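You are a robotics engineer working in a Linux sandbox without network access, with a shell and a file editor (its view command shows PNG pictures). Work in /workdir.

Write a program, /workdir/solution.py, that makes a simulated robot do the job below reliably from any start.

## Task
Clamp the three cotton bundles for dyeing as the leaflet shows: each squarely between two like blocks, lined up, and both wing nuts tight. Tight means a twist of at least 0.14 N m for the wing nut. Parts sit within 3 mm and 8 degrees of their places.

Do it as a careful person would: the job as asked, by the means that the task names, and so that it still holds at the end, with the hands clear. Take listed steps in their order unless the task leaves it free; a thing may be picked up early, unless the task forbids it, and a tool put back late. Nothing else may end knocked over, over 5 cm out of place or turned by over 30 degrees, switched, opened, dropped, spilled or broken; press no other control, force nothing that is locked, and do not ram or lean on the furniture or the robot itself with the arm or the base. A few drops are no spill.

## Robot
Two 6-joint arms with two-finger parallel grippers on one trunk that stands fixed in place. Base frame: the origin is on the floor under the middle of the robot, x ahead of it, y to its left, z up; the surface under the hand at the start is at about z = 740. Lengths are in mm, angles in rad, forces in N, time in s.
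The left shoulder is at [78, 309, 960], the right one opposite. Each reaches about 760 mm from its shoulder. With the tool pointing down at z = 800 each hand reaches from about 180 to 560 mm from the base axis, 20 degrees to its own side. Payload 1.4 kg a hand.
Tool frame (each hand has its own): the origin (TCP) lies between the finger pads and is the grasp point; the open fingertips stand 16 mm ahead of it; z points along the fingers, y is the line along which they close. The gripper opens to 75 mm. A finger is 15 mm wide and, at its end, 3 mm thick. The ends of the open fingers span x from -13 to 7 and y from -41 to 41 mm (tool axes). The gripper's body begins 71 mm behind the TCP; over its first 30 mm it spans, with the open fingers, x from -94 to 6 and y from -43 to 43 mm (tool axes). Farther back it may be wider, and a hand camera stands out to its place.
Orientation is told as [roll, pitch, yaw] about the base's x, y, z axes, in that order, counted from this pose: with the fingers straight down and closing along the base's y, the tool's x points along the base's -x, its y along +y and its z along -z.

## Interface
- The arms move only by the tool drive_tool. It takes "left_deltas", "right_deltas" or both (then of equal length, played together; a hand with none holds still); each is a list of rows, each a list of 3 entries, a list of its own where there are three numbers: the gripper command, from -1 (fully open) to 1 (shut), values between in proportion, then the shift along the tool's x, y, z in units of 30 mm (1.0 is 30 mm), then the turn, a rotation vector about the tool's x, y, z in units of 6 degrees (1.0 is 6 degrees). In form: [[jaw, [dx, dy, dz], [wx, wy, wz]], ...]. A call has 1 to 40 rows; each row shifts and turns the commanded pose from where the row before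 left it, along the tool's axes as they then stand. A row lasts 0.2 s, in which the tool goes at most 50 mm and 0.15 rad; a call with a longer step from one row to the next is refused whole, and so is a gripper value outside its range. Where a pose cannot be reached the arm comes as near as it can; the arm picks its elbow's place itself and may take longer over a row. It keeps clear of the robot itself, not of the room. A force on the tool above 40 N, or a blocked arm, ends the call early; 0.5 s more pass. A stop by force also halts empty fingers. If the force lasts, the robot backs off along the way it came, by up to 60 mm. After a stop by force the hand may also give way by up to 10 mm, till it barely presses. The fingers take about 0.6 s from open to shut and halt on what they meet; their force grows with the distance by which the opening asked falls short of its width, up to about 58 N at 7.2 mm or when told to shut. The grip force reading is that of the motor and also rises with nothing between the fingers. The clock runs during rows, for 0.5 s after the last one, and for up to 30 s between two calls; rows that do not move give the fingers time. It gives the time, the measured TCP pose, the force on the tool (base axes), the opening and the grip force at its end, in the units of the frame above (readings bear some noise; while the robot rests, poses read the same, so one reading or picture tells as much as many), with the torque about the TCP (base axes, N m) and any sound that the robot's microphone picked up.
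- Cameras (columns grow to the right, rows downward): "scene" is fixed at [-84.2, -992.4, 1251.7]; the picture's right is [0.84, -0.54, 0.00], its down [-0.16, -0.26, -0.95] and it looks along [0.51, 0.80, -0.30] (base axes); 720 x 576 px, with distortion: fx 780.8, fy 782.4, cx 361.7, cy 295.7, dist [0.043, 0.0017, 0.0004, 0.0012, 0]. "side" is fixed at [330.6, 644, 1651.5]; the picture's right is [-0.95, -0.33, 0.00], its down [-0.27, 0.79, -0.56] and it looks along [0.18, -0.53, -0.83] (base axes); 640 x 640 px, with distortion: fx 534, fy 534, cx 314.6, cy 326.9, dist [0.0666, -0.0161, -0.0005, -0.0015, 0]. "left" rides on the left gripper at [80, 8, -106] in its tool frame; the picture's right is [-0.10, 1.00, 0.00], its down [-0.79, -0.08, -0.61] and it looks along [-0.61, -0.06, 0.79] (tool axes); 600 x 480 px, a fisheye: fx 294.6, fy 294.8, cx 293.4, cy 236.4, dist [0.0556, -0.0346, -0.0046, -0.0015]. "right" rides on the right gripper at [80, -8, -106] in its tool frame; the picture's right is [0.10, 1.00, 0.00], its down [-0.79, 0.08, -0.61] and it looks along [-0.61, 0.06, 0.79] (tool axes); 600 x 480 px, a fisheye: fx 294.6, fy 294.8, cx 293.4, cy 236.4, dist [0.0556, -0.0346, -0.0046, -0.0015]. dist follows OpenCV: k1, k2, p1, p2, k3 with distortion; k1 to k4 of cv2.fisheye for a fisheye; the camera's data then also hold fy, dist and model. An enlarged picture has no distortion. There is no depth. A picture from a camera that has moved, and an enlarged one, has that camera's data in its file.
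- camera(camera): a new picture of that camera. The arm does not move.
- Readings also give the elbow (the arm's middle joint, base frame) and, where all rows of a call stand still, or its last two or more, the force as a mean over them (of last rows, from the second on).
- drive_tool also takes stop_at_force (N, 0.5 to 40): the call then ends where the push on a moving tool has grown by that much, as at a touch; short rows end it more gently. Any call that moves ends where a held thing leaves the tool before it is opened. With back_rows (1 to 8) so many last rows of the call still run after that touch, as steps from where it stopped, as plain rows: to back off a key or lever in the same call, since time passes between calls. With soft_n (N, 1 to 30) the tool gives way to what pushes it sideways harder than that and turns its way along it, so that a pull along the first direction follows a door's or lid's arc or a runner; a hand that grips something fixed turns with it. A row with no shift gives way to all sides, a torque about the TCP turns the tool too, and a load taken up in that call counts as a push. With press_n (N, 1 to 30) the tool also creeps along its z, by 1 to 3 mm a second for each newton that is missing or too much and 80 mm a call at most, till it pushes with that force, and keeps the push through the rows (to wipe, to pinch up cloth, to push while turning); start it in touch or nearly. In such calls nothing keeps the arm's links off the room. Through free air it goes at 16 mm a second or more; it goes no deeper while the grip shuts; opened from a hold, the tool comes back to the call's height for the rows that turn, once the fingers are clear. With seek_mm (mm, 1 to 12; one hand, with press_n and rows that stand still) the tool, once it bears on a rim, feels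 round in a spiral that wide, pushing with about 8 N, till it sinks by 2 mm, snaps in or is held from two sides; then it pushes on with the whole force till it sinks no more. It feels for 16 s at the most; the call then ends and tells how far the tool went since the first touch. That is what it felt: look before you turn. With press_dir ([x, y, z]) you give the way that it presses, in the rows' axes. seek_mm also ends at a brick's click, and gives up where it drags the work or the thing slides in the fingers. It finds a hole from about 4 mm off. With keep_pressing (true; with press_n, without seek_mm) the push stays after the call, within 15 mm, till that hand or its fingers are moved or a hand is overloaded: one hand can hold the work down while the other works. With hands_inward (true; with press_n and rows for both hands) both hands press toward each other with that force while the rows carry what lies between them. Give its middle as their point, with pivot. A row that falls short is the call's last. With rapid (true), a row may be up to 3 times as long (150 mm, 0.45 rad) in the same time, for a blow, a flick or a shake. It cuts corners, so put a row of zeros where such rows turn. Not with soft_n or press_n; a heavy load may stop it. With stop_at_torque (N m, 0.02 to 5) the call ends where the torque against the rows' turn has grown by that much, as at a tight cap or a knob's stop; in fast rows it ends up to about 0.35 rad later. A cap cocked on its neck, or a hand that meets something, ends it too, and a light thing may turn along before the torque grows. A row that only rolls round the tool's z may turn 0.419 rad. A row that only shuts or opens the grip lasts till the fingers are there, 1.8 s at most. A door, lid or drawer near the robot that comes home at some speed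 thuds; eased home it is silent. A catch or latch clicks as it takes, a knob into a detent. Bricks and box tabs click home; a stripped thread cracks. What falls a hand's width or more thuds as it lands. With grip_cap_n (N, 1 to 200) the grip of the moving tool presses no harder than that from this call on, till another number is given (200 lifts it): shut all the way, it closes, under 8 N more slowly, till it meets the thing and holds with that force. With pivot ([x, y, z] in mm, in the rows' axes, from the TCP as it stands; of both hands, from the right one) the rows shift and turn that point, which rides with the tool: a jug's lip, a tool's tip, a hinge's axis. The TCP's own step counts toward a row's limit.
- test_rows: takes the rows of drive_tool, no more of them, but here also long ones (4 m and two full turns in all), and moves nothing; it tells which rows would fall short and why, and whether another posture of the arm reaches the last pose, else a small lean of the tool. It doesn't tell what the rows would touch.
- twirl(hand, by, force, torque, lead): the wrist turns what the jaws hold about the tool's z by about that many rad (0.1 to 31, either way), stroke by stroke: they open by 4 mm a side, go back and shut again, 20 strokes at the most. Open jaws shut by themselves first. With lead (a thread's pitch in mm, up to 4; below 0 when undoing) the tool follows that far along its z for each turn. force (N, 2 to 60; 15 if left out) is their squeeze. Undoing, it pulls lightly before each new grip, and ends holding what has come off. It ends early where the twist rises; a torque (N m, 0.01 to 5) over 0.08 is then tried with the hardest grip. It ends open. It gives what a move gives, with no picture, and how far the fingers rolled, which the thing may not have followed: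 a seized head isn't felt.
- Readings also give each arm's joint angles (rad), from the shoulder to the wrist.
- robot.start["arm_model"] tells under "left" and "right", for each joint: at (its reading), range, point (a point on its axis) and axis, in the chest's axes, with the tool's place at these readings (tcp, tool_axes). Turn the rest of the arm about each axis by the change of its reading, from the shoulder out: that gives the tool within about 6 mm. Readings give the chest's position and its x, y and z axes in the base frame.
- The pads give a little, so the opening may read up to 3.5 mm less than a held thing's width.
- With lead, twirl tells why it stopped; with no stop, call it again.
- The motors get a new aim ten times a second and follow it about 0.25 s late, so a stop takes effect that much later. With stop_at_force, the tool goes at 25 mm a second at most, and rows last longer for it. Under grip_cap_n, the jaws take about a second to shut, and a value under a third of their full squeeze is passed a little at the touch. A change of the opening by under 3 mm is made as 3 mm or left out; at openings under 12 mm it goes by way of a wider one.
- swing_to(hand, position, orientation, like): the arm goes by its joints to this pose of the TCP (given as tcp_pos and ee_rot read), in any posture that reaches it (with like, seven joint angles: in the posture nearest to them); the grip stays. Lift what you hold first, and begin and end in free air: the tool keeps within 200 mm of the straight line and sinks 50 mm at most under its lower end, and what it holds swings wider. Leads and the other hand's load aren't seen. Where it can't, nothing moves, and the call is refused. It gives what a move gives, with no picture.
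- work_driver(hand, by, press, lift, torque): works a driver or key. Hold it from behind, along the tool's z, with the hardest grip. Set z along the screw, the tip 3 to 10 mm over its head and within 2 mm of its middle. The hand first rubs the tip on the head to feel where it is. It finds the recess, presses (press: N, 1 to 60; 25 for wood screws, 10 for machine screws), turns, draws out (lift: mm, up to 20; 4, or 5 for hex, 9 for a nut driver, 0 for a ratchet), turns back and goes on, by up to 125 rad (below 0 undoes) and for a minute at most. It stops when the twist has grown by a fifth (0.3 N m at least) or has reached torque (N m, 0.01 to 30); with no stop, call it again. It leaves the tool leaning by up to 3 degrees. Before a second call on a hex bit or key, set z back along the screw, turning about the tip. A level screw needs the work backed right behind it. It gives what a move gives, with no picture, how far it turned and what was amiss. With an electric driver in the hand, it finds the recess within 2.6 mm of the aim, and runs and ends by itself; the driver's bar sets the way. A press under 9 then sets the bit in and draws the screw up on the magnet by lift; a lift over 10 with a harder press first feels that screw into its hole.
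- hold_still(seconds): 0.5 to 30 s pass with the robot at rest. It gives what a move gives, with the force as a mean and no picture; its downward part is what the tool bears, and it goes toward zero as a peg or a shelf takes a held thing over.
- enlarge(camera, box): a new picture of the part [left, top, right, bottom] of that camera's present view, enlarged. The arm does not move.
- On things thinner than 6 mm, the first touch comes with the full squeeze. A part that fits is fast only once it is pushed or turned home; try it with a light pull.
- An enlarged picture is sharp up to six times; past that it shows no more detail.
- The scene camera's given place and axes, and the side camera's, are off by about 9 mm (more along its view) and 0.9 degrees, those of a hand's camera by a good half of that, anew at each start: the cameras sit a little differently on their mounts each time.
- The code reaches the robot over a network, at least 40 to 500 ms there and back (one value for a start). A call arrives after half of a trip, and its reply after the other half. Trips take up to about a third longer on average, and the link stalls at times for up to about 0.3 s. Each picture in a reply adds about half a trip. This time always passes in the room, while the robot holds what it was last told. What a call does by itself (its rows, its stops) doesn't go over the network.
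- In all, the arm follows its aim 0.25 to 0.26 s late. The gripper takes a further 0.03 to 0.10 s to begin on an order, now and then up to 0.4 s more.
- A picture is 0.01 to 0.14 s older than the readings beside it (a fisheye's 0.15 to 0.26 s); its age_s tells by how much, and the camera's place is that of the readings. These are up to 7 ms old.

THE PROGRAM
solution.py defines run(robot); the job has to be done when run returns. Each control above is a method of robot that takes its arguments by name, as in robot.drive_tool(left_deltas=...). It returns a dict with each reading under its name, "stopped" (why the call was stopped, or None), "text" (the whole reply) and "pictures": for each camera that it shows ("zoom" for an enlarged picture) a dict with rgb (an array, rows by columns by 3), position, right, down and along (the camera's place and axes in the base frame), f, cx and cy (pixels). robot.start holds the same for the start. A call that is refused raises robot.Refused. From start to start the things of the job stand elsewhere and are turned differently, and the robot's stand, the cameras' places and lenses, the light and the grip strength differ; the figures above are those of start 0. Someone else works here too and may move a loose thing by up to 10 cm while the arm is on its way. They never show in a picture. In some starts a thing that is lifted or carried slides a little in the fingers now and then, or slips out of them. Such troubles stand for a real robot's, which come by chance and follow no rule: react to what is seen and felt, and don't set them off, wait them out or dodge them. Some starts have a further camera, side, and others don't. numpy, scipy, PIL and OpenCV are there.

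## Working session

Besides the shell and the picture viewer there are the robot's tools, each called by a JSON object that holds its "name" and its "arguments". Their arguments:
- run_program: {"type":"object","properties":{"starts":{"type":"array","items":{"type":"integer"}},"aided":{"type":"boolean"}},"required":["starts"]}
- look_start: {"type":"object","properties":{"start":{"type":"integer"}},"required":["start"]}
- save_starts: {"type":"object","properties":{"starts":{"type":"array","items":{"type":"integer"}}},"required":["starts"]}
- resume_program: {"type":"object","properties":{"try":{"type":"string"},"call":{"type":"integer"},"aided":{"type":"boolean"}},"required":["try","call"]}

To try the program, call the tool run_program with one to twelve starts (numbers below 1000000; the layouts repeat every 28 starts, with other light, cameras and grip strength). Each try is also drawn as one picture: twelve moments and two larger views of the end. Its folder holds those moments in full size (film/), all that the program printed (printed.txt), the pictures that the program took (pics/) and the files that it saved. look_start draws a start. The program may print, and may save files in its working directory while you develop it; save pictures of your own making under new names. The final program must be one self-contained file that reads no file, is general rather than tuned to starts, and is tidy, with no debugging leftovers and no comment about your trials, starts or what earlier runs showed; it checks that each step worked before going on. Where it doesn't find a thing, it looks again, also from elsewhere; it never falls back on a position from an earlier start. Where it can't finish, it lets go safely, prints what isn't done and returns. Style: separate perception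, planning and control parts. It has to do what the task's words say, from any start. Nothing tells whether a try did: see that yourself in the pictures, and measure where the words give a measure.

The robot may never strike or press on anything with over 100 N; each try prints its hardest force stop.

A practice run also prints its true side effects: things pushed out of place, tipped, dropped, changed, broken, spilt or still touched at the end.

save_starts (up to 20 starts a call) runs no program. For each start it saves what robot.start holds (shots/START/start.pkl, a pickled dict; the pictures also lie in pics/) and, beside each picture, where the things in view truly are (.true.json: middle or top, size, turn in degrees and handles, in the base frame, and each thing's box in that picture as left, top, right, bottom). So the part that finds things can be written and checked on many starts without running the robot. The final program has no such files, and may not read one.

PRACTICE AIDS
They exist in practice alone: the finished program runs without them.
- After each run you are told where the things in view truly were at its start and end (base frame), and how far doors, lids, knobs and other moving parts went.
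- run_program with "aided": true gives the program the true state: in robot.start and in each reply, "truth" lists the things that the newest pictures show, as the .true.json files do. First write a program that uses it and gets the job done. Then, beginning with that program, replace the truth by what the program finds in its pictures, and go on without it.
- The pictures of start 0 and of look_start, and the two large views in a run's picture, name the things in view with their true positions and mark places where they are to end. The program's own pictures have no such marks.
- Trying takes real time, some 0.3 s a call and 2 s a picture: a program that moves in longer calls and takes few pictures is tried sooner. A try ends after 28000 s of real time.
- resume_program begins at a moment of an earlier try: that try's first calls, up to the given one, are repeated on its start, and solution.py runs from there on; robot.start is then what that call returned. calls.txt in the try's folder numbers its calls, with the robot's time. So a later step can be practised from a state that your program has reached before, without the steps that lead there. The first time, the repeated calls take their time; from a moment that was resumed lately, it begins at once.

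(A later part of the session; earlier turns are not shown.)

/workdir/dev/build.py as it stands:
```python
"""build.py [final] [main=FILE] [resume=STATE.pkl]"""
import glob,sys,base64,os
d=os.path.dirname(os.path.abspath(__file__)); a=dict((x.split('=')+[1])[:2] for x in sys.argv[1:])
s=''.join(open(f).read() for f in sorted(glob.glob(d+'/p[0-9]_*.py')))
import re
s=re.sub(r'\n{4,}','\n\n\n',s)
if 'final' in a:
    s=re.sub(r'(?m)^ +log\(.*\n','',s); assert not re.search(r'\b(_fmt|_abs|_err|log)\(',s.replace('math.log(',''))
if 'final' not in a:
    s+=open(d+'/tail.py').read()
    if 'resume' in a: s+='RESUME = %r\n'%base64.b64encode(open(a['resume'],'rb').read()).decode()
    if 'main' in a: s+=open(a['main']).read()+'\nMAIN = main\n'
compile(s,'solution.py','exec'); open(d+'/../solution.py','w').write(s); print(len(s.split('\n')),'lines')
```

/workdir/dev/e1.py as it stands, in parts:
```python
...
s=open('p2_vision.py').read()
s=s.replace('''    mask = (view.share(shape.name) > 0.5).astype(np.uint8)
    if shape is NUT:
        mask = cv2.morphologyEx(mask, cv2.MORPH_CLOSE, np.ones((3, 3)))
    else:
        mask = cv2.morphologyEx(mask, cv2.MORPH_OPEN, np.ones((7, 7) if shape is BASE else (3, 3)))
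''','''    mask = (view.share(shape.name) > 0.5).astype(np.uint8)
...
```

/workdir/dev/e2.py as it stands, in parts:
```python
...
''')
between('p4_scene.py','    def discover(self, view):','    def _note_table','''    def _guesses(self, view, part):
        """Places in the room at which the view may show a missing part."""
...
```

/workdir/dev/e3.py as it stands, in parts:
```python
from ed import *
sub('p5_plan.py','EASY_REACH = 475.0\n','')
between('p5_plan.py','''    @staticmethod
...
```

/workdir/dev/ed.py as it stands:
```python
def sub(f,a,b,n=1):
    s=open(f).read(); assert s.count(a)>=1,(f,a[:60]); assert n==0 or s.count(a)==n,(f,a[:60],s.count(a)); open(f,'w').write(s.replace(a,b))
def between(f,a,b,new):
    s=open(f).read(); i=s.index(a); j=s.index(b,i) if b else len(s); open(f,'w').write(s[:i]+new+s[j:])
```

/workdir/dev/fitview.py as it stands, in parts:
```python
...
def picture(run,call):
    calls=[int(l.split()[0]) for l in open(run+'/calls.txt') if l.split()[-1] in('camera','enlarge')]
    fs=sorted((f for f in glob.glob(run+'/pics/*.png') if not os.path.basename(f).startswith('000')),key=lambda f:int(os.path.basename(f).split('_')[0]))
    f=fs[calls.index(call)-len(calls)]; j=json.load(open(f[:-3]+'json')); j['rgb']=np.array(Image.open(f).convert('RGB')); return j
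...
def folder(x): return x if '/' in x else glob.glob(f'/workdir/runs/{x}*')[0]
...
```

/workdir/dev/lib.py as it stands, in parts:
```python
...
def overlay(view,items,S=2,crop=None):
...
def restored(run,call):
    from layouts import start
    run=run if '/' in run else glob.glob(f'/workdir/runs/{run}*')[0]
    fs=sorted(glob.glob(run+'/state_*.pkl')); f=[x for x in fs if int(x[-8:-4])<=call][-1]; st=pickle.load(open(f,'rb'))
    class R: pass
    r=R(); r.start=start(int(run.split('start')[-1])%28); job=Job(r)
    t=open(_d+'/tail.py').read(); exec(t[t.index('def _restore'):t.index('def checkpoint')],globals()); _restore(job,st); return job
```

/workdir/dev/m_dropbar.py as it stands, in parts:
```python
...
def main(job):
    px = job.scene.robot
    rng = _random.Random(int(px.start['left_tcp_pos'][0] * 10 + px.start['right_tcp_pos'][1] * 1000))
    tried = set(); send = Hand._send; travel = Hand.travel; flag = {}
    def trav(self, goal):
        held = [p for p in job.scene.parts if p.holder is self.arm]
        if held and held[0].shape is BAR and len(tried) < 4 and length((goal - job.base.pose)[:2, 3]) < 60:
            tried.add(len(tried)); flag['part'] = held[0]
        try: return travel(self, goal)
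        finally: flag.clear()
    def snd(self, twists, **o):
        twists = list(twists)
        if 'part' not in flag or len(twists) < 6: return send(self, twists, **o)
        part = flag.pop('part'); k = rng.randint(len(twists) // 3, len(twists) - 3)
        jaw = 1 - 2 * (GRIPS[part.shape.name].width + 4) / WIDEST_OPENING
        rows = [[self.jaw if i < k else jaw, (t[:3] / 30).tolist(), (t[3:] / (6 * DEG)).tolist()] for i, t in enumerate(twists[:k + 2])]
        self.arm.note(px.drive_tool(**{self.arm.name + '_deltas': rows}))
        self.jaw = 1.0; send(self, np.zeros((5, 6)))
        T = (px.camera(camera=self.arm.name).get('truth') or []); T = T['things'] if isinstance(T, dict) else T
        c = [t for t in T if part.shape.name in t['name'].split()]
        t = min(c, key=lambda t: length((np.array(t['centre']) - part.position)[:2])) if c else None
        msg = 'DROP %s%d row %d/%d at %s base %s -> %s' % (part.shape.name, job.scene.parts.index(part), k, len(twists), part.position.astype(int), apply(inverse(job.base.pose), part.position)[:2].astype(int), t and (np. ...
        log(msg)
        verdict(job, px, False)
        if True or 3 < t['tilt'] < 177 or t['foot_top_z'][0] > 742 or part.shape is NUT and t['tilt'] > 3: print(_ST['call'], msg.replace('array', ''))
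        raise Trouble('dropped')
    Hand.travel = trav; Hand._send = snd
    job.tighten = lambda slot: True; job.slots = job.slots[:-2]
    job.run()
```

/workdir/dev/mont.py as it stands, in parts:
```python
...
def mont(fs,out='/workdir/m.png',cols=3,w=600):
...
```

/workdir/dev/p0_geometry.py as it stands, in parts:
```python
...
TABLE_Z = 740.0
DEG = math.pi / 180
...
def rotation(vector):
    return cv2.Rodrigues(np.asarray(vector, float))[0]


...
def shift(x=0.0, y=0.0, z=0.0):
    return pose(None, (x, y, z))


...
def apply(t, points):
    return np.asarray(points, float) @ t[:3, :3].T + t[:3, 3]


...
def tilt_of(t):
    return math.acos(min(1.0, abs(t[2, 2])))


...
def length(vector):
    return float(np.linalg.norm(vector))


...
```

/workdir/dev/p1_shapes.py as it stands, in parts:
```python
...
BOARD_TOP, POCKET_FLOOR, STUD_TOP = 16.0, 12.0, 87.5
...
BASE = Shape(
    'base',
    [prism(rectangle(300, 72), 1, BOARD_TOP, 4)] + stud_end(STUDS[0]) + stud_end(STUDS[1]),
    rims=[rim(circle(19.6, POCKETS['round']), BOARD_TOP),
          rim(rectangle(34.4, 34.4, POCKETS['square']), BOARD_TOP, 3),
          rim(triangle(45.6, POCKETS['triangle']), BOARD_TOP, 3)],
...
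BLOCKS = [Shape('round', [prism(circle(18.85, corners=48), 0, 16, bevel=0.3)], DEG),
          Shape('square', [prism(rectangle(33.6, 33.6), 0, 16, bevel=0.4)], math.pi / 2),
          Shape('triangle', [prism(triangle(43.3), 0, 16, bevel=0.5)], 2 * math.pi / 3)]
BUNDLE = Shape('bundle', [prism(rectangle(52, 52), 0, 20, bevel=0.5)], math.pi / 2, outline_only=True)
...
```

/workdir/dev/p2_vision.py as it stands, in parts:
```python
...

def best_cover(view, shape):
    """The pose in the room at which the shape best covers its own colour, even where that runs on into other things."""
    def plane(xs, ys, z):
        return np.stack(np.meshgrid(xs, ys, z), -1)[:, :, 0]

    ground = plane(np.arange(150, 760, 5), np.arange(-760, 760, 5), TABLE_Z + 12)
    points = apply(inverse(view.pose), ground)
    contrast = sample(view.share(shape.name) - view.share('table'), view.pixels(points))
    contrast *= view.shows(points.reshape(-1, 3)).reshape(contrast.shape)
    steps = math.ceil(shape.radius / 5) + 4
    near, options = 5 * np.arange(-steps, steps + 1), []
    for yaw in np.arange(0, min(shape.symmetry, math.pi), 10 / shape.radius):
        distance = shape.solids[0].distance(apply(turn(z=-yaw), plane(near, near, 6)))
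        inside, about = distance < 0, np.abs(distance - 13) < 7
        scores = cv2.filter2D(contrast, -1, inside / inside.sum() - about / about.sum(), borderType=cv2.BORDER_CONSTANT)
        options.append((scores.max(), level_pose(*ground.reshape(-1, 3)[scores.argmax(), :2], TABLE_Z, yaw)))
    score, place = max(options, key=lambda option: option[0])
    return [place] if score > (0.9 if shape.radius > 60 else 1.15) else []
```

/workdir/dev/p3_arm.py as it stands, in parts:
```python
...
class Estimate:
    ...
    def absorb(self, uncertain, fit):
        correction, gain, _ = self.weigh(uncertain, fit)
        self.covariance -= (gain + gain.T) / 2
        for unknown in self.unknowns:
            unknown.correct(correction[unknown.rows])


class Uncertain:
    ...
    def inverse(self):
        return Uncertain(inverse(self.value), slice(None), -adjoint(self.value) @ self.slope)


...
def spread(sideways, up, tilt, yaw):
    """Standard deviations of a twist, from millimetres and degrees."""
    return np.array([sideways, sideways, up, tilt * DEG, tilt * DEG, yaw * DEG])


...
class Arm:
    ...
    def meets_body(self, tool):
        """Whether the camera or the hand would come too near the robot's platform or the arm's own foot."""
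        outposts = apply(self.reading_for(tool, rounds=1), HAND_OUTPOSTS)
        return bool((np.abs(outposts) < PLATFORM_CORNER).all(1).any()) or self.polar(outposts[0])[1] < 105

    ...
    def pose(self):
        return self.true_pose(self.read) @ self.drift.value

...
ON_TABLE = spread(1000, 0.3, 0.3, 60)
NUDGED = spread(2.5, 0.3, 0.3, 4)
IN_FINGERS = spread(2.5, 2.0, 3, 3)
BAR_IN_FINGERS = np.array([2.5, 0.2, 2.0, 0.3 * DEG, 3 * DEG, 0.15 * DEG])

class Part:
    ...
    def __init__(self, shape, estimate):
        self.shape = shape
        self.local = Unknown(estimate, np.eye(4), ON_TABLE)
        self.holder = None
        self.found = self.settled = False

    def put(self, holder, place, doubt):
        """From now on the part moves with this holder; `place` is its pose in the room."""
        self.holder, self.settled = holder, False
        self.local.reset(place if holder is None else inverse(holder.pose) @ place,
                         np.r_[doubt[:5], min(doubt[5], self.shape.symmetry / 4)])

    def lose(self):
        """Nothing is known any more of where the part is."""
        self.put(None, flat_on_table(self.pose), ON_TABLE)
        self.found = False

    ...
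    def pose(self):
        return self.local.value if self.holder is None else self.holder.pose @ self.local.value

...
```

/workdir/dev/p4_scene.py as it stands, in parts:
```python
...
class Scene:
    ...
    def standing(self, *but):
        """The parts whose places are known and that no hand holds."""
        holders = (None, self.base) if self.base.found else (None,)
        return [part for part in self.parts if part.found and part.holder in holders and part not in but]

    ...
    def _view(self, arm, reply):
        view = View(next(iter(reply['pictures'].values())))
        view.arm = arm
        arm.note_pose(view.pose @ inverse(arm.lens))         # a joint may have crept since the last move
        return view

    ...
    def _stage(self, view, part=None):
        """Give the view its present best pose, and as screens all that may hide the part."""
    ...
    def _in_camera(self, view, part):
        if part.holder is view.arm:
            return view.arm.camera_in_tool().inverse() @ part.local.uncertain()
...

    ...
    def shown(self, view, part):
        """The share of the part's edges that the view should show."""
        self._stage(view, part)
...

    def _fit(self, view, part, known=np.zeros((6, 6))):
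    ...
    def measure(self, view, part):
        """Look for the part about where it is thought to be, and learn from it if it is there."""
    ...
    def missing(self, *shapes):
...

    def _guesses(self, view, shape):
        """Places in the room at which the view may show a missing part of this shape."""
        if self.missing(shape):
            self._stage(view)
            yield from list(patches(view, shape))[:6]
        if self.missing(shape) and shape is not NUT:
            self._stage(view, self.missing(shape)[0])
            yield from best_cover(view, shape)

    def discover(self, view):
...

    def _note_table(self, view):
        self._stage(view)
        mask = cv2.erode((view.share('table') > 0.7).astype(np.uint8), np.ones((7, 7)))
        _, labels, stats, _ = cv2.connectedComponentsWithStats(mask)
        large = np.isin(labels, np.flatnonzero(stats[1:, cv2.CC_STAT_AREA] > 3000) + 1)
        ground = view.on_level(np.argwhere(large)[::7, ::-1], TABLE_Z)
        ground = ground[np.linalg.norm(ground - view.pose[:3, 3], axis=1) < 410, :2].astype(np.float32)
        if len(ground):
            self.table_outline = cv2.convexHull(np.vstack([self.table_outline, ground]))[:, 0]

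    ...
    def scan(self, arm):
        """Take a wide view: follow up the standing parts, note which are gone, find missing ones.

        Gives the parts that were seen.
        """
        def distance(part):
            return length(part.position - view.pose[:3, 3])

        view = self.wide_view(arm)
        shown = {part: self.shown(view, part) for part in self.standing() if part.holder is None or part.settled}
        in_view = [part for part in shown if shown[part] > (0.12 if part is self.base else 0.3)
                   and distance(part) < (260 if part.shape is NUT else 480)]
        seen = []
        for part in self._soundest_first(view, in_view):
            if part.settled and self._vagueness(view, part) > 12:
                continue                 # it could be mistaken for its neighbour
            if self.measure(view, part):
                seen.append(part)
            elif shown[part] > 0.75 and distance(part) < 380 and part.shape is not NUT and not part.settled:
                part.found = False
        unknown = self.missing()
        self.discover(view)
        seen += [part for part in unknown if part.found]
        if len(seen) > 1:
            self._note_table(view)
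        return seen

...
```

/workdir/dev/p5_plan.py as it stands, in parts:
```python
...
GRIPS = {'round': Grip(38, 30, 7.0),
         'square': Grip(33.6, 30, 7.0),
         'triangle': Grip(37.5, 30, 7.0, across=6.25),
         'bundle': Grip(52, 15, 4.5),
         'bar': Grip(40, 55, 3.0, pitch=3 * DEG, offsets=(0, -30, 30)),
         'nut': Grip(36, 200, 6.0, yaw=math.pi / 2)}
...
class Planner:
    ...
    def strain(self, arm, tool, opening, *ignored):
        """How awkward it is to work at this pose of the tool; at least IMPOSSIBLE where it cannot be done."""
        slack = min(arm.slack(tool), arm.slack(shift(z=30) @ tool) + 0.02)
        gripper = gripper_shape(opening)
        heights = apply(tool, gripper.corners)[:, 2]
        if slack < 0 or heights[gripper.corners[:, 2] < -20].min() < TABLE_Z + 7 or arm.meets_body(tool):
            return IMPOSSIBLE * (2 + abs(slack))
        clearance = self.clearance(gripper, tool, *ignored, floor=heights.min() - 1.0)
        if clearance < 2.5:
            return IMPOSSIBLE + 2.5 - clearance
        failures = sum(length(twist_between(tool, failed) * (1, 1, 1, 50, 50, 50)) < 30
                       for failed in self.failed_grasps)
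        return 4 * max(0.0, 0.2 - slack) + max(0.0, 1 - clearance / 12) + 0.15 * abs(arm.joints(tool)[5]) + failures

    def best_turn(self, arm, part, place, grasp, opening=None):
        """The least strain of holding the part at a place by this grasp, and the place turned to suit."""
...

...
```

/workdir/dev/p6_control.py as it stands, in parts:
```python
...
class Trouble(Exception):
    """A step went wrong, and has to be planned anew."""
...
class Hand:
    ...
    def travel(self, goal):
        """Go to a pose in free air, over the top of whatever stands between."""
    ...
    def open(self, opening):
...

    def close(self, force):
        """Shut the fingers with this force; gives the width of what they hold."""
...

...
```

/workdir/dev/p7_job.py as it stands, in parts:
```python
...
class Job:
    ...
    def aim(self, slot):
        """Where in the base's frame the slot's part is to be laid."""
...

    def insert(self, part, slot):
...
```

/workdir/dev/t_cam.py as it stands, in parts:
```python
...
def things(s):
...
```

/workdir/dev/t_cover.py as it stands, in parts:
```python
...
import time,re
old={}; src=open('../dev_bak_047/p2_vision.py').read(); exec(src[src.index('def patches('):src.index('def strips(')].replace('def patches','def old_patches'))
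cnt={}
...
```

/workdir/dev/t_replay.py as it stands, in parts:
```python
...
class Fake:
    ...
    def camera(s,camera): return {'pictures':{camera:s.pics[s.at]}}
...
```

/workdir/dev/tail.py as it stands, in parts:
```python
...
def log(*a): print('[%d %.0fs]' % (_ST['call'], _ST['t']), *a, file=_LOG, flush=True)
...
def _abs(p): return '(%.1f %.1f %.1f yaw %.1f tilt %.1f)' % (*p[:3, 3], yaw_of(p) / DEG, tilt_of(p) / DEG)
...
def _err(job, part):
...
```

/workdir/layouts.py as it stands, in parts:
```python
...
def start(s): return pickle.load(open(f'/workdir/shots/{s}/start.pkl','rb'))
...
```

View /workdir/m1.png

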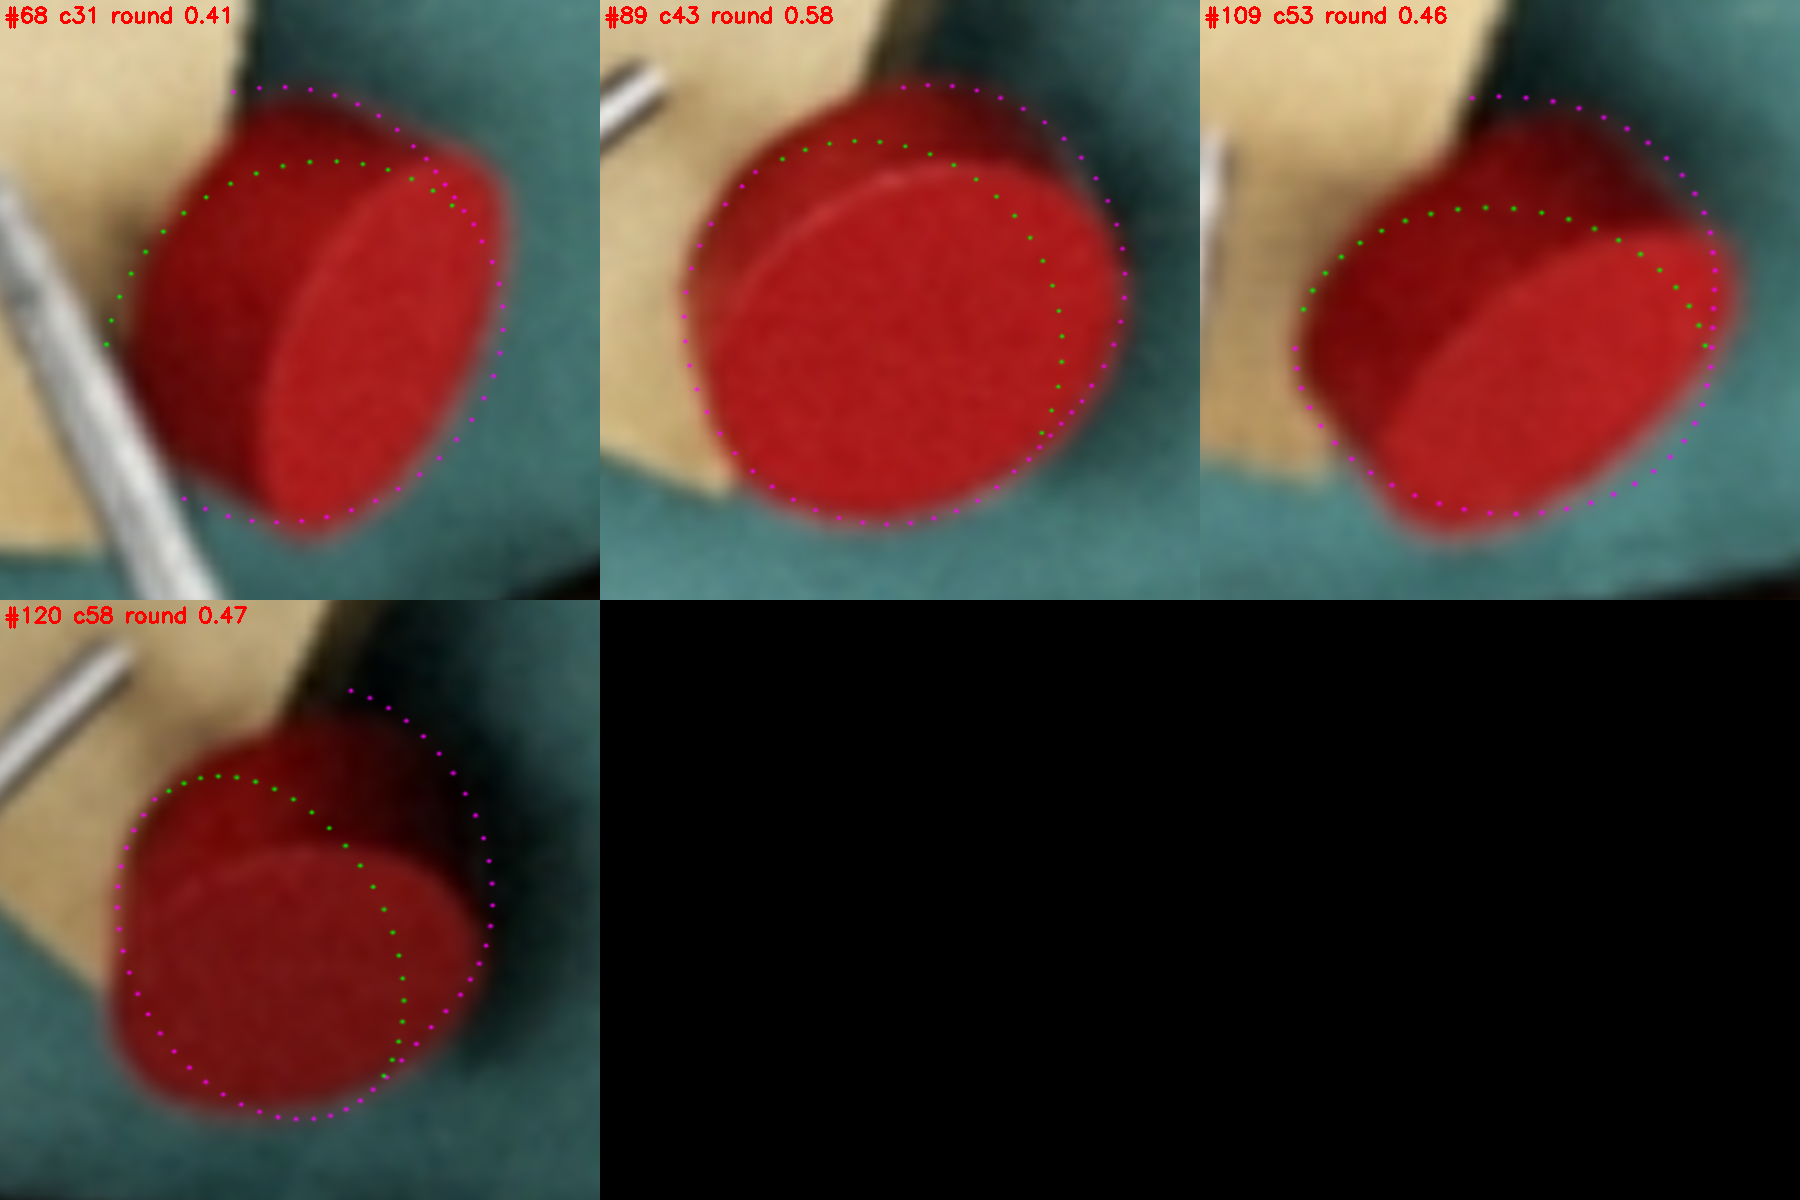

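```bash
cd /workdir/dev; export OMP_NUM_THREADS=1 OPENBLAS_NUM_THREADS=1; cat > /tmp/e.py <<'EOF'
import sys; sys.path.insert(0,'/workdir/dev')
from ed import *
f='p2_vision.py'
sub(f,'''def best_cover(view, shape):
    """The pose in the room at which the shape best covers its own colour, even where that runs on into other things."""''','''def best_cover(view, shape, z=TABLE_Z):
    """How well the shape at this height can cover its own colour, even where that runs on into other things, and where."""''')
sub(f,"np.arange(-760, 760, 5), TABLE_Z + 12)","np.arange(-760, 760, 5), z + 12)")
sub(f,'''[scores.argmax(), :2], TABLE_Z, yaw)))
    score, place = max(options, key=lambda option: option[0])
    return [place] if score > (0.9 if shape.radius > 60 else 1.15) else []
''','''[scores.argmax(), :2], z, yaw)))
    return max(options, key=lambda option: option[0])
''')
f='p4_scene.py'
sub(f,'''            yield from best_cover(view, shape)
''','''            cover, place = best_cover(view, shape)
            if cover > (0.9 if shape.radius > 60 else 1.15):
                yield place
''')
sub(f,'''    def _note_table(self, view):''','''    def _askew_guesses(self, view, part):
        """Poses in the room at which the view may show a part that lies on the base or leans against it."""
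        board = BASE.solids[0]
        for z in TABLE_Z + np.array([5, 25, 50]):
            self._stage(view, part)
            cover, place = best_cover(view, part.shape, z)
            foot = apply(inverse(self.base.pose), place[:3, 3])
            foot[2] = BOARD_TOP / 2
            if cover > 0.7 and board.distance(foot) < part.shape.radius + 5:
                faces = board.planes[board.planes[:, 2] == 0]
                outward = self.base.pose[:3, :3] @ faces[np.argmax(faces @ (*foot, 1)), :3]
                middle = place[:3, 3] + (0, 0, 12)
                for tilt in (0, 20 * DEG, 40 * DEG):
                    turned = rotation(tilt * np.cross((0, 0, 1), outward)) @ place[:3, :3]
                    yield pose(turned, middle) @ shift(z=-part.shape.height / 2)

    def find_fallen(self, view, part):
        """Search a wide view for a missing part that lies on the base or leans against it."""
        fits = []
        for guess in self._askew_guesses(view, part):
            part.put(self.base, guess, ASKEW)
            fits.append(self._fit(view, part))
        return fits

    def _note_table(self, view):''')
sub('p3_arm.py','''IN_FINGERS = spread(2.5, 2.0, 3, 3)
''','''ASKEW = spread(8, 8, 10, 20)
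IN_FINGERS = spread(2.5, 2.0, 3, 3)
''')
EOF
python /tmp/e.py; cat > t_fallen.py <<'EOF'
from fitview import *
import time
def wide(run,a,b):
    calls=[(int(l.split()[0]),l.split()[-1]) for l in open(run+'/calls.txt') if l.split()[-1] in('camera','enlarge')]
    fs=sorted((f for f in glob.glob(run+'/pics/*.png') if not os.path.basename(f).startswith('000')),key=lambda f:int(os.path.basename(f).split('_')[0]))
    for k,(c,kind) in enumerate(calls):
        n=os.path.basename(fs[k-len(calls)])
        if a<=c<=b and kind=='camera' and 'scene' not in n: yield c,'left' if 'left' in n else 'right'
run=folder(sys.argv[1]); call,idx,last=map(int,sys.argv[2:5]); job=restored(run,call); s=job.scene; part=s.parts[idx]; ims=[]
for c,name in wide(run,call,last):
    arm=[a for a in s.arms if a.name==name][0]; arm.opening=75
    pic=picture(run,c); view=s._view(arm,{'pictures':{name:pic}}); part.lose()
    if s.shown(view,s.base)<0.12: continue
    s.measure(view,s.base); t=time.time()
    fits=s.find_fallen(view,part)
    if not fits: print(c,name,'none'); continue
    f=max(fits,key=lambda f:f.support); P=view.pose@f.place
    print(c,name,'%d fits %.1fs'%(len(fits),time.time()-t),'sup',np.array([x.support for x in fits]),'shown %.2f d %.0f'%(f.shown,length(f.place[:3,3])),apply(P,(0,0,part.shape.height/2)),'tilt %.0f'%(tilt_of(P)/DEG))
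    im=overlay(view,[(part.shape,f.place)],S=6,crop=80); ims.append(cv2.resize(im,(400,400)))
mont(ims[:12],cols=4,w=400)
EOF
python t_fallen.py 063_start229 28 3 130; cp ../m.png ../m1.png; python t_fallen.py 063_start233 152 6 200
```

```text
28 left 9 fits 2.5s sup [0.81 0.85 0.83 0.85 0.87 0.89 0.87 0.78 0.86] shown 1.00 d 224 [436.13 256.34 758.32] tilt 36
31 left 9 fits 2.2s sup [0.67 0.63 0.88 0.53 0.55 0.88 0.51 0.54 0.88] shown 0.91 d 303 [433.29 254.41 761.46] tilt 37
34 right 3 fits 1.4s sup [0.86 0.89 0.9 ] shown 0.55 d 566 [441.14 266.06 750.07] tilt 40
37 left none
40 right 9 fits 2.1s sup [0.78 0.87 0.86 0.64 0.63 0.52 0.6  0.6  0.52] shown 0.87 d 501 [438.33 269.35 750.2 ] tilt 35
43 left 9 fits 2.0s sup [0.87 0.89 0.87 0.88 0.89 0.88 0.71 0.78 0.8 ] shown 1.00 d 305 [434.87 256.74 759.03] tilt 30
47 left none
50 right none
53 left none
56 right none
68 left 9 fits 2.3s sup [0.75 0.87 0.9  0.79 0.82 0.9  0.77 0.32 0.33] shown 0.91 d 164 [436.46 255.73 758.4 ] tilt 38
71 left 9 fits 2.1s sup [0.81 0.79 0.88 0.73 0.83 0.88 0.31 0.3  0.34] shown 0.94 d 156 [436.61 255.71 757.89] tilt 38
74 left 9 fits 1.8s sup [0.89 0.88 0.89 0.86 0.9  0.89 0.88 0.89 0.9 ] shown 0.73 d 211 [435.38 256.58 763.33] tilt 14
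77 left 9 fits 1.9s sup [0.62 0.57 0.88 0.51 0.54 0.88 0.5  0.53 0.87] shown 0.93 d 301 [433.81 254.33 760.9 ] tilt 37
82 right 3 fits 1.4s sup [0.89 0.94 0.9 ] shown 0.55 d 569 [442.38 268.85 749.69] tilt 36
86 left none
89 right 9 fits 2.0s sup [0.72 0.88 0.82 0.62 0.62 0.5  0.61 0.62 0.53] shown 0.55 d 486 [436.13 258.47 753.55] tilt 42
92 left 9 fits 2.0s sup [0.84 0.88 0.91 0.89 0.89 0.86 0.87 0.75 0.85] shown 1.00 d 308 [435.96 255.89 757.76] tilt 37
96 left none
99 right none
102 left none
104 left 9 fits 2.0s sup [0.67 0.61 0.88 0.53 0.54 0.88 0.5  0.53 0.89] shown 0.91 d 296 [432.76 253.95 762.85] tilt 37
109 right 3 fits 1.4s sup [0.87 0.9  0.91] shown 0.56 d 563 [441.69 267.31 749.57] tilt 40
113 left none
116 right 9 fits 2.0s sup [0.61 0.85 0.88 0.63 0.62 0.55 0.62 0.62 0.57] shown 1.00 d 491 [437.54 265.45 752.36] tilt 35
119 left 9 fits 2.0s sup [0.77 0.92 0.91 0.78 0.85 0.91 0.87 0.81 0.85] shown 1.00 d 300 [435.65 256.24 758.39] tilt 37
123 left none
126 right none
129 left none
152 left 3 fits 2.9s sup [0.94 0.94 0.94] shown 1.00 d 188 [367.12 100.39 761.54] tilt 19
155 left 3 fits 2.7s sup [0.95 0.95 0.95] shown 0.99 d 233 [366.45 100.33 762.14] tilt 20
157 left 6 fits 3.9s sup [0.97 0.97 0.97 0.97 0.97 0.97] shown 0.96 d 294 [367.1   99.29 759.84] tilt 19
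160 right 3 fits 2.6s sup [0.83 0.83 0.83] shown 0.74 d 448 [370.8  124.99 745.24] tilt 10
166 right 3 fits 2.8s sup [0.83 0.83 0.83] shown 0.71 d 372 [363.62 111.66 757.2 ] tilt 4
169 left none
176 right none
179 left 3 fits 2.5s sup [0.98 0.98 0.98] shown 0.95 d 340 [366.93  99.59 761.79] tilt 19
182 right 3 fits 2.4s sup [0.82 0.81 0.81] shown 0.70 d 527 [371.64 133.68 746.5 ] tilt 8
185 left none
195 left 9 fits 5.0s sup [0.97 0.97 0.97 0.97 0.97 0.97 0.43 0.97 0.43] shown 1.00 d 198 [367.48  99.83 761.3 ] tilt 19
198 left 3 fits 2.6s sup [0.95 0.95 0.95] shown 0.99 d 236 [367.41  99.93 761.93] tilt 20
200 left 6 fits 3.9s sup [0.96 0.96 0.96 0.96 0.96 0.96] shown 1.00 d 294 [367.23  99.13 760.81] tilt 19
```

View /workdir/m.png

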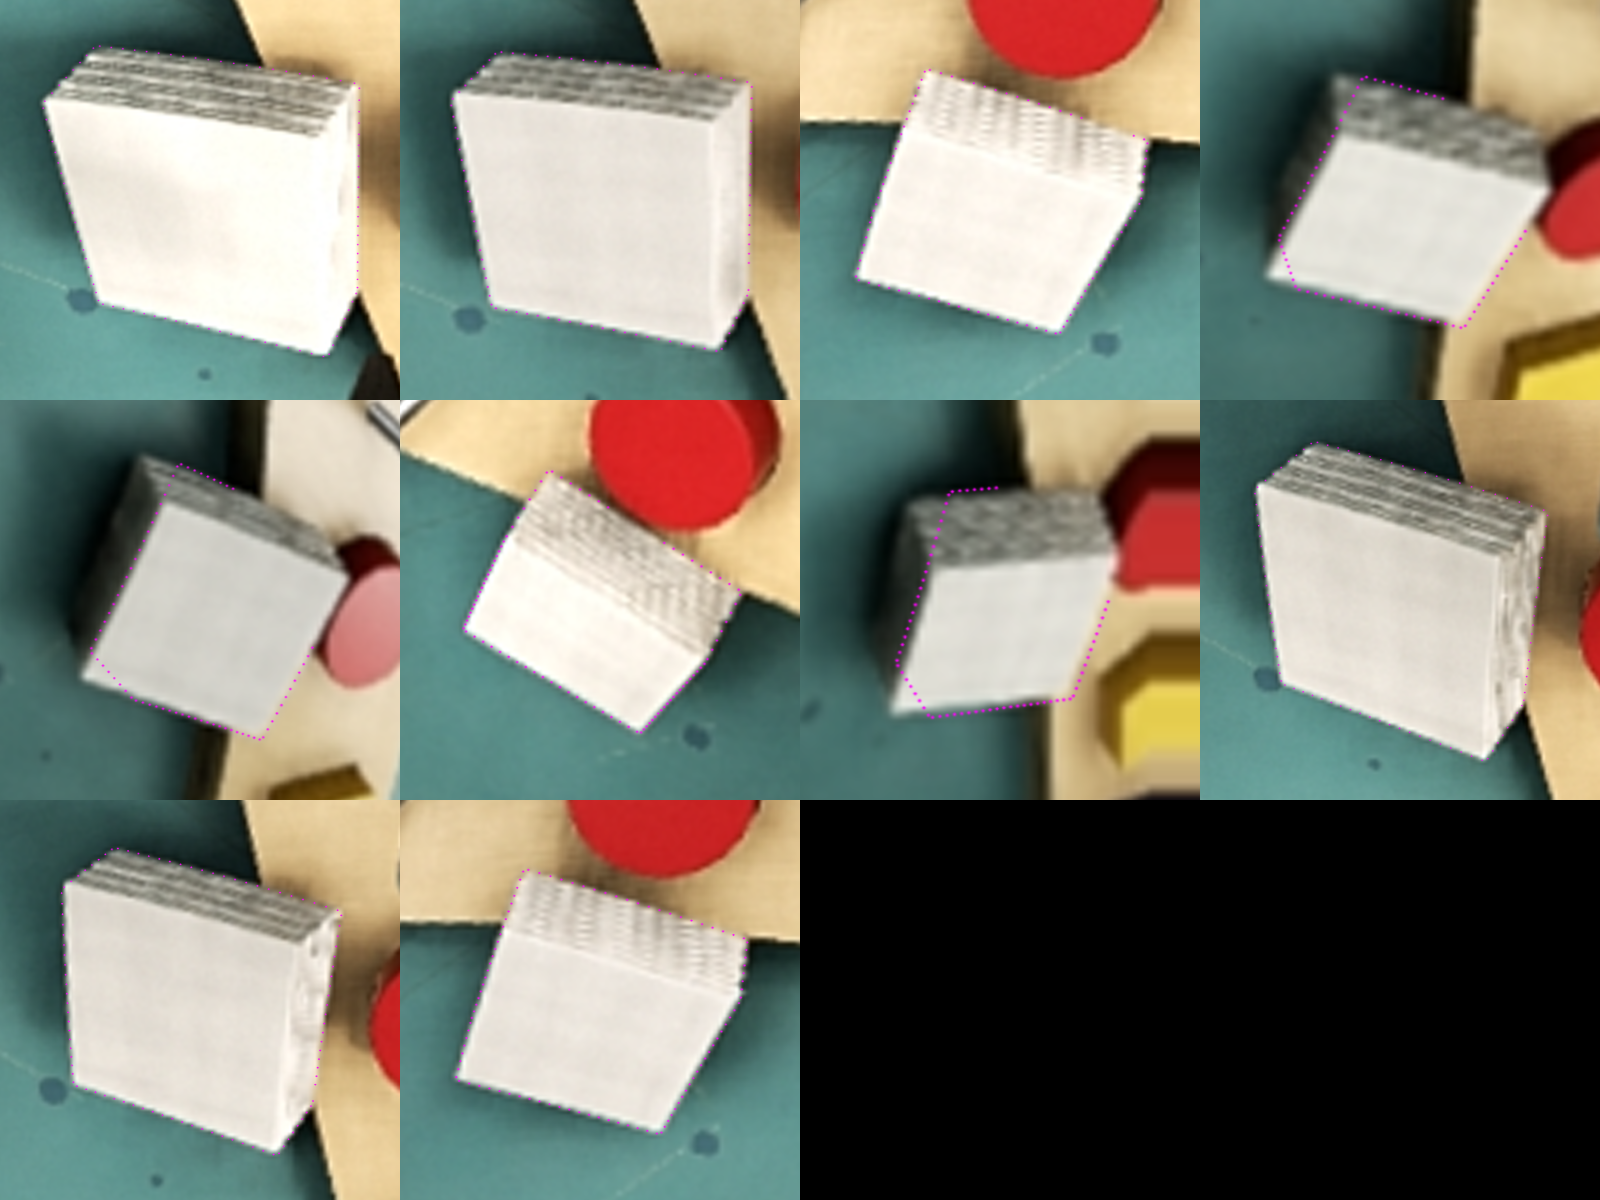

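```bash
cd /workdir/dev; export OMP_NUM_THREADS=1 OPENBLAS_NUM_THREADS=1; cat > /tmp/e.py <<'EOF'
import sys; sys.path.insert(0,'/workdir/dev')
from ed import *
f='p4_scene.py'
between(f,'    def _askew_guesses(','    def _note_table(','''    def _askew_guesses(self, view, part):
        """Poses in the room at which the view may show a part that lies on the base or leans against it."""
        sides = BASE.solids[0].planes[BASE.solids[0].planes[:, 2] == 0]
        for z in TABLE_Z + np.array([5, 25, 50]):
            self._stage(view, part)
            cover, place = best_cover(view, part.shape, z)
            middle = place[:3, 3] + (0, 0, 12)
            outside = sides @ (*apply(inverse(self.base.pose), middle), 1)
            if cover > 0.7 and outside.max() < part.shape.radius + 5 and length(middle - view.pose[:3, 3]) < 340:
                axis = np.cross((0, 0, 1), self.base.pose[:3, :3] @ sides[outside.argmax(), :3])
                for tilt in (0, 20 * DEG, 40 * DEG):
                    yield pose(rotation(tilt * axis) @ place[:3, :3], middle) @ shift(z=-part.shape.height / 2)

    def _adopt_askew(self, view, part):
        """Give a missing part a place on the base or against it, if its shape fits there and is no known part's."""
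        before, fits = part.pose, []
        for guess in self._askew_guesses(view, part):
            part.put(self.base, guess, ASKEW)
            fit = self._fit(view, part)
            foot = apply(view.pose, fit.place[:3, 3])
            if fit.shown > 0.8 and all(length(other.position - foot) > 14 for other in self.standing(self.base)):
                fits.append(fit)
        fit = max(fits, key=lambda fit: fit.support, default=None)
        part.found = fit is not None and fit.support > 0.8
        if part.found:
            part.put(self.base, view.pose @ fit.place, ASKEW)
            self.estimate.absorb(self._in_camera(view, part), fit)
        else:
            part.put(None, before, ON_TABLE)
        log('  askew', part.shape.name, len(fits), fit and '%.2f' % fit.support, _abs(part.local.value), _err(self, part))

''')
sub(f,'''        seen += [part for part in unknown if part.found]
''','''        for part in self.missing(*BLOCKS, BUNDLE):
            if part.went_astray and any(other.settled or other is self.base for other in seen):
                self._adopt_askew(view, part)
        seen += [part for part in unknown if part.found]
''')
sub('p3_arm.py','self.found = self.settled = False','self.found = self.settled = self.went_astray = False')
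sub('p3_arm.py','ON_TABLE)\n        self.found = False','ON_TABLE)\n        self.found, self.went_astray = False, True')
sub('p2_vision.py','"""How well the shape at this height can cover its own colour, even where that runs on into other things, and where."""','"""How well and at what pose of this height the shape covers its own colour, which may run on into other things."""')
sub('p5_plan.py','''        if slack < 0 or heights[gripper.corners[:, 2] < -20].min() < TABLE_Z + 7 or arm.meets_body(tool):
''','''        too_low = heights < TABLE_Z + np.where(gripper.corners[:, 2] < -20, 7, 0.5)
        if slack < 0 or too_low.any() or arm.meets_body(tool):
''')
EOF
python /tmp/e.py; cat > m_lean.py <<'EOF'
import random as _random
DROP_P = 0.45
def main(job):
    px = job.scene.robot
    rng = _random.Random(int(px.start['left_tcp_pos'][0] * 10 + px.start['right_tcp_pos'][1] * 1000))
    tried = set(); insert = Job.insert
    def ins(self, part, slot):
        if slot.label not in tried:
            tried.add(slot.label)
            if rng.random() < DROP_P:
                hand = self.hands[part.holder]
                goal = self.planner.best_turn(hand.arm, part, self.base.pose @ self.aim(slot), inverse(part.local.value))[1]
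                off = self.base.pose[:3, :3] @ (rng.uniform(-30, 30), rng.choice((-1, 1)) * rng.uniform(22, 48), 0)
                hand.travel(shift(*off[:2], 45) @ goal @ inverse(part.local.value))
                hand.open(GRIPS[part.shape.name].width + 4); hand.close(20)
                T = (px.camera(camera=hand.arm.name).get('truth') or []); T = T['things'] if isinstance(T, dict) else T
                c = [t for t in T if part.shape.name in t['name'].split()]
                t = min(c, key=lambda t: length((np.array(t['centre']) - part.position)[:2])) if c else None
                msg = 'DROP %s%d %s -> %s' % (part.shape.name, job.scene.parts.index(part), slot.label[:5], t and (apply(inverse(job.base.pose), t['centre']).astype(int), t['tilt']))
                log(msg); print(_ST['call'], msg.replace('array', ''))
                raise Trouble('dropped')
        return insert(self, part, slot)
    Job.insert = ins
    job.tighten = lambda slot: True; job.slots = job.slots[:-3]
    job.run()
EOF
python build.py main=m_lean.py; awk 'length>120' p[0-9]_*.py | grep -v "log("
```

```text
2528 lines
```

{"name": "run_program", "arguments": {"starts": [281,283,286,289], "aided": true}}

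```text
start 281: the program ran to its end; ended at 1047 s after 485 calls; force stops 0; side effects: none; picture: runs/065_start281/film.png
truly, at the start (base frame, mm): dye clamp base middle [596.0, -214.0, 784.0], turned -74.0 degrees; round resist block middle [405.0, 373.0, 748.0], turned -85.0 degrees; round resist block middle [464.0, 436.0, 748.0], turned -112.0 degrees; folded cotton bundle middle [456.0, -95.0, 750.0], turned -14.0 degrees; square resist block middle [317.0, 445.0, 748.0], turned -75.0 degrees; square resist block middle [479.0, 568.0, 748.0], turned 135.0 degrees; folded cotton bundle middle [441.0, -198.0, 750.0], turned -99.0 degrees; triangle resist block middle [329.0, 545.0, 748.0], turned -87.0 degrees; triangle resist block middle [352.0, 297.0, 748.0], turned -97.0 degrees; folded cotton bundle middle [402.0, -313.0, 750.0], turned -114.0 degrees; clamp bar middle [585.0, 261.0, 746.0], turned 90.0 degrees; wing nut middle [297.0, -98.0, 750.0], turned -144.0 degrees; wing nut middle [358.0, -92.0, 750.0], turned -89.0 degrees
truly, at the end (base frame, mm): dye clamp base middle [473.0, -192.0, 784.0], turned -75.0 degrees; round resist block middle [453.0, -120.0, 760.0], turned 61.0 degrees; round resist block middle [453.0, -119.0, 796.0], turned 179.0 degrees; folded cotton bundle middle [453.0, -120.0, 778.0], turned 16.0 degrees; square resist block middle [473.0, -193.0, 760.0], turned -165.0 degrees; square resist block middle [474.0, -193.0, 796.0], turned 105.0 degrees; folded cotton bundle middle [473.0, -193.0, 778.0], turned -75.0 degrees; triangle resist block middle [496.0, -266.0, 796.0], turned -74.0 degrees; triangle resist block middle [485.0, -263.0, 760.0], turned 46.0 degrees; folded cotton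 bundle middle [493.0, -266.0, 778.0], turned 16.0 degrees; clamp bar middle [585.0, 261.0, 746.0], turned 90.0 degrees; wing nut middle [297.0, -98.0, 750.0], turned -144.0 degrees; wing nut middle [358.0, -92.0, 750.0], turned -89.0 degrees; centre medallion middle [405.0, -715.0, 744.0], turned -90.0 degrees; red fabric petal middle [351.0, -815.0, 746.0], turned -88.0 degrees
249 DROP bundle6 bundl -> (([ 81, -91,  11]), 180)
361 DROP square4 upper -> (([ 0,  1, 20]), 0)
Not done: the upper square block is not tight; the upper triangle block is not tight.
ro(1 -1|-0) sq(1 -0|0) tr(1 0|1) bu(1 -1|1) bu(1 -0|0) bu(1 0|1) ro(0 -0|0) sq(1 1|0) tr(2 1|1)
calls 485 sim 1046.1 cpu 149 missing []

start 283: the program ran to its end; ended at 804 s after 495 calls; force stops 0; side effects: none; picture: runs/065_start283/film.png
truly, at the start (base frame, mm): dye clamp base middle [483.0, 265.0, 784.0], turned 120.0 degrees; round resist block middle [430.0, 481.0, 748.0], turned -86.0 degrees; round resist block middle [520.0, 542.0, 748.0], turned -115.0 degrees; folded cotton bundle middle [557.0, 15.0, 750.0], turned -104.0 degrees; square resist block middle [456.0, 571.0, 748.0], turned -98.0 degrees; square resist block middle [526.0, 675.0, 748.0], turned -146.0 degrees; folded cotton bundle middle [591.0, -83.0, 750.0], turned 104.0 degrees; triangle resist block middle [387.0, 614.0, 748.0], turned -104.0 degrees; triangle resist block middle [508.0, 474.0, 748.0], turned -66.0 degrees; folded cotton bundle middle [548.0, -223.0, 750.0], turned -66.0 degrees; clamp bar middle [688.0, 353.0, 746.0], turned -107.0 degrees; wing nut middle [519.0, -59.0, 750.0], turned 75.0 degrees; wing nut middle [470.0, 38.0, 750.0], turned 20.0 degrees
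truly, at the end (base frame, mm): dye clamp base middle [445.0, 271.0, 784.0], turned 125.0 degrees; round resist block middle [489.0, 207.0, 796.0], turned -104.0 degrees; round resist block middle [489.0, 208.0, 760.0], turned 162.0 degrees; folded cotton bundle middle [403.0, 333.0, 778.0], turned -55.0 degrees; square resist block middle [446.0, 271.0, 760.0], turned -56.0 degrees; square resist block middle [446.0, 270.0, 796.0], turned 34.0 degrees; folded cotton bundle middle [445.0, 270.0, 778.0], turned 124.0 degrees; triangle resist block middle [411.0, 333.0, 796.0], turned -115.0 degrees; triangle resist block middle [412.0, 332.0, 760.0], turned -116.0 degrees; folded cotton bundle middle [489.0, 208.0, 778.0], turned -55.0 degrees; clamp bar middle [688.0, 353.0, 746.0], turned -107.0 degrees; wing nut middle [519.0, -59.0, 750.0], turned 75.0 degrees; wing nut middle [470.0, 38.0, 750.0], turned 20.0 degrees; centre medallion middle [455.0, -615.0, 744.0], turned -90.0 degrees; red fabric petal middle [401.0, -715.0, 746.0], turned -88.0 degrees; blue fabric petal middle [506.0, -716.0, 746.0], turned -79.0 degrees
66 DROP square1 lower -> (([-18,  78,   7]), 180)
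144 DROP bundle7 bundl -> (([ -56, -102,   10]), 180)
190 DROP bundle8 bundl -> (([  3, -46,  22]), 36)
238 DROP bundle6 bundl -> (([ 61, -98,   9]), 180)
365 DROP square4 upper -> (([-5, -3, 19]), 180)
Not done: the upper square block is not tight; the upper triangle block is not tight.
ro(-1 0|-0) sq(-1 -1|-1) tr(-2 -1|-1) bu(-1 0|0) bu(-1 1|-1) bu(-1 -1|0) ro(-2 1|-0) sq(-1 -0|-1) tr(-0 -1|-0)
calls 495 sim 803.6 cpu 145 missing []

start 286: the program ran to its end; ended at 1951 s after 762 calls; force stops 0; side effects: none; picture: runs/065_start286/film.png
truly, at the start (base frame, mm): dye clamp base middle [486.0, 227.0, 784.0], turned 79.0 degrees; round resist block middle [303.0, 360.0, 748.0], turned -53.0 degrees; round resist block middle [366.0, 436.0, 748.0], turned -92.0 degrees; folded cotton bundle middle [336.0, 2.0, 750.0], turned -107.0 degrees; square resist block middle [452.0, 499.0, 748.0], turned -50.0 degrees; square resist block middle [544.0, 612.0, 748.0], turned -80.0 degrees; folded cotton bundle middle [559.0, -117.0, 750.0], turned -111.0 degrees; triangle resist block middle [321.0, 546.0, 748.0], turned -53.0 degrees; triangle resist block middle [446.0, 425.0, 748.0], turned -85.0 degrees; folded cotton bundle middle [520.0, -247.0, 750.0], turned -68.0 degrees; clamp bar middle [618.0, 165.0, 746.0], turned 99.0 degrees; wing nut middle [346.0, -82.0, 750.0], turned -138.0 degrees; wing nut middle [388.0, -159.0, 750.0], turned -77.0 degrees
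truly, at the end (base frame, mm): dye clamp base middle [486.0, 227.0, 784.0], turned 79.0 degrees; round resist block middle [472.0, 151.0, 796.0], turned -21.0 degrees; round resist block middle [471.0, 153.0, 760.0], turned 46.0 degrees; folded cotton bundle middle [486.0, 226.0, 778.0], turned -11.0 degrees; square resist block middle [486.0, 227.0, 760.0], turned -101.0 degrees; square resist block middle [486.0, 227.0, 796.0], turned -100.0 degrees; folded cotton bundle middle [501.0, 302.0, 778.0], turned 79.0 degrees; triangle resist block middle [508.0, 306.0, 796.0], turned -41.0 degrees; triangle resist block middle [509.0, 305.0, 760.0], turned -41.0 degrees; folded cotton bundle middle [471.0, 153.0, 778.0], turned -11.0 degrees; clamp bar middle [618.0, 165.0, 746.0], turned 99.0 degrees; wing nut middle [346.0, -82.0, 750.0], turned -138.0 degrees; wing nut middle [388.0, -159.0, 750.0], turned -77.0 degrees; centre medallion middle [405.0, -665.0, 744.0], turned -90.0 degrees; red fabric petal middle [351.0, -765.0, 746.0], turned -88.0 degrees; blue fabric petal middle [456.0, -766.0, 746.0], turned -79.0 degrees
29 DROP round3 lower -> (([-93, 103,   7]), 0)
100 DROP triangle5 lower -> (([76, 12, 24]), 0)
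140 DROP bundle6 bundl -> (([ -74, -100,   16]), 166)
225 DROP bundle7 bundl -> (([-15, -93,  17]), 166)
362 DROP round0 upper -> (([-78,  -3,  19]), 0)
Not done: the upper square block is not tight; the upper triangle block is not tight.
ro(0 1|0) sq(0 0|0) tr(-0 -1|0) bu(0 1|0) bu(-1 -0|0) bu(0 -0|0) ro(-1 -1|-0) sq(0 0|1) tr(0 1|0)
calls 762 sim 1950.8 cpu 428 missing []

start 289: the program ran to its end; ended at 670 s after 405 calls; force stops 0; side effects: none; picture: runs/065_start289/film.png
truly, at the start (base frame, mm): dye clamp base middle [384.0, 201.0, 784.0], turned 53.0 degrees; round resist block middle [352.0, 422.0, 748.0], turned -126.0 degrees; round resist block middle [492.0, 451.0, 748.0], turned -138.0 degrees; folded cotton bundle middle [440.0, -50.0, 750.0], turned 139.0 degrees; square resist block middle [336.0, 491.0, 748.0], turned -49.0 degrees; square resist block middle [418.0, 604.0, 748.0], turned 114.0 degrees; folded cotton bundle middle [529.0, -31.0, 750.0], turned 41.0 degrees; triangle resist block middle [258.0, 567.0, 748.0], turned -71.0 degrees; triangle resist block middle [419.0, 416.0, 748.0], turned -177.0 degrees; folded cotton bundle middle [536.0, -197.0, 750.0], turned 27.0 degrees; clamp bar middle [570.0, 184.0, 746.0], turned -78.0 degrees; wing nut middle [279.0, -34.0, 750.0], turned -114.0 degrees; wing nut middle [341.0, -63.0, 750.0], turned -85.0 degrees
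truly, at the end (base frame, mm): dye clamp base middle [385.0, 200.0, 784.0], turned 52.0 degrees; round resist block middle [338.0, 139.0, 796.0], turned -169.0 degrees; round resist block middle [339.0, 139.0, 760.0], turned -100.0 degrees; folded cotton bundle middle [339.0, 140.0, 778.0], turned -128.0 degrees; square resist block middle [386.0, 200.0, 760.0], turned -38.0 degrees; square resist block middle [385.0, 199.0, 796.0], turned 51.0 degrees; folded cotton bundle middle [384.0, 199.0, 778.0], turned 52.0 degrees; triangle resist block middle [440.0, 259.0, 760.0], turned -68.0 degrees; triangle resist block middle [431.0, 261.0, 796.0], turned -128.0 degrees; folded cotton bundle middle [431.0, 258.0, 778.0], turned 142.0 degrees; clamp bar middle [570.0, 184.0, 746.0], turned -78.0 degrees; wing nut middle [279.0, -34.0, 750.0], turned -114.0 degrees; wing nut middle [341.0, -63.0, 750.0], turned -85.0 degrees; centre medallion middle [355.0, -665.0, 744.0], turned -90.0 degrees; red fabric petal middle [301.0, -765.0, 746.0], turned -88.0 degrees; blue fabric petal middle [406.0, -766.0, 746.0], turned -79.0 degrees
29 DROP round3 lower -> (([-98, -30,  23]), 0)
122 DROP bundle6 bundl -> (([-56,  93,   8]), 180)
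193 DROP bundle8 bundl -> (([ 84, -53,  19]), 23)
303 DROP triangle5 upper -> (([83, -7, 20]), 0)
Not done: the upper square block is not tight; the upper triangle block is not tight.
ro(-0 -1|-0) sq(1 -1|0) tr(-1 0|-0) bu(0 -1|0) bu(-1 0|0) bu(-2 -1|0) ro(-1 -1|0) sq(-1 -1|-1) tr(0 12|60)
calls 405 sim 670.4 cpu 139 missing []
```

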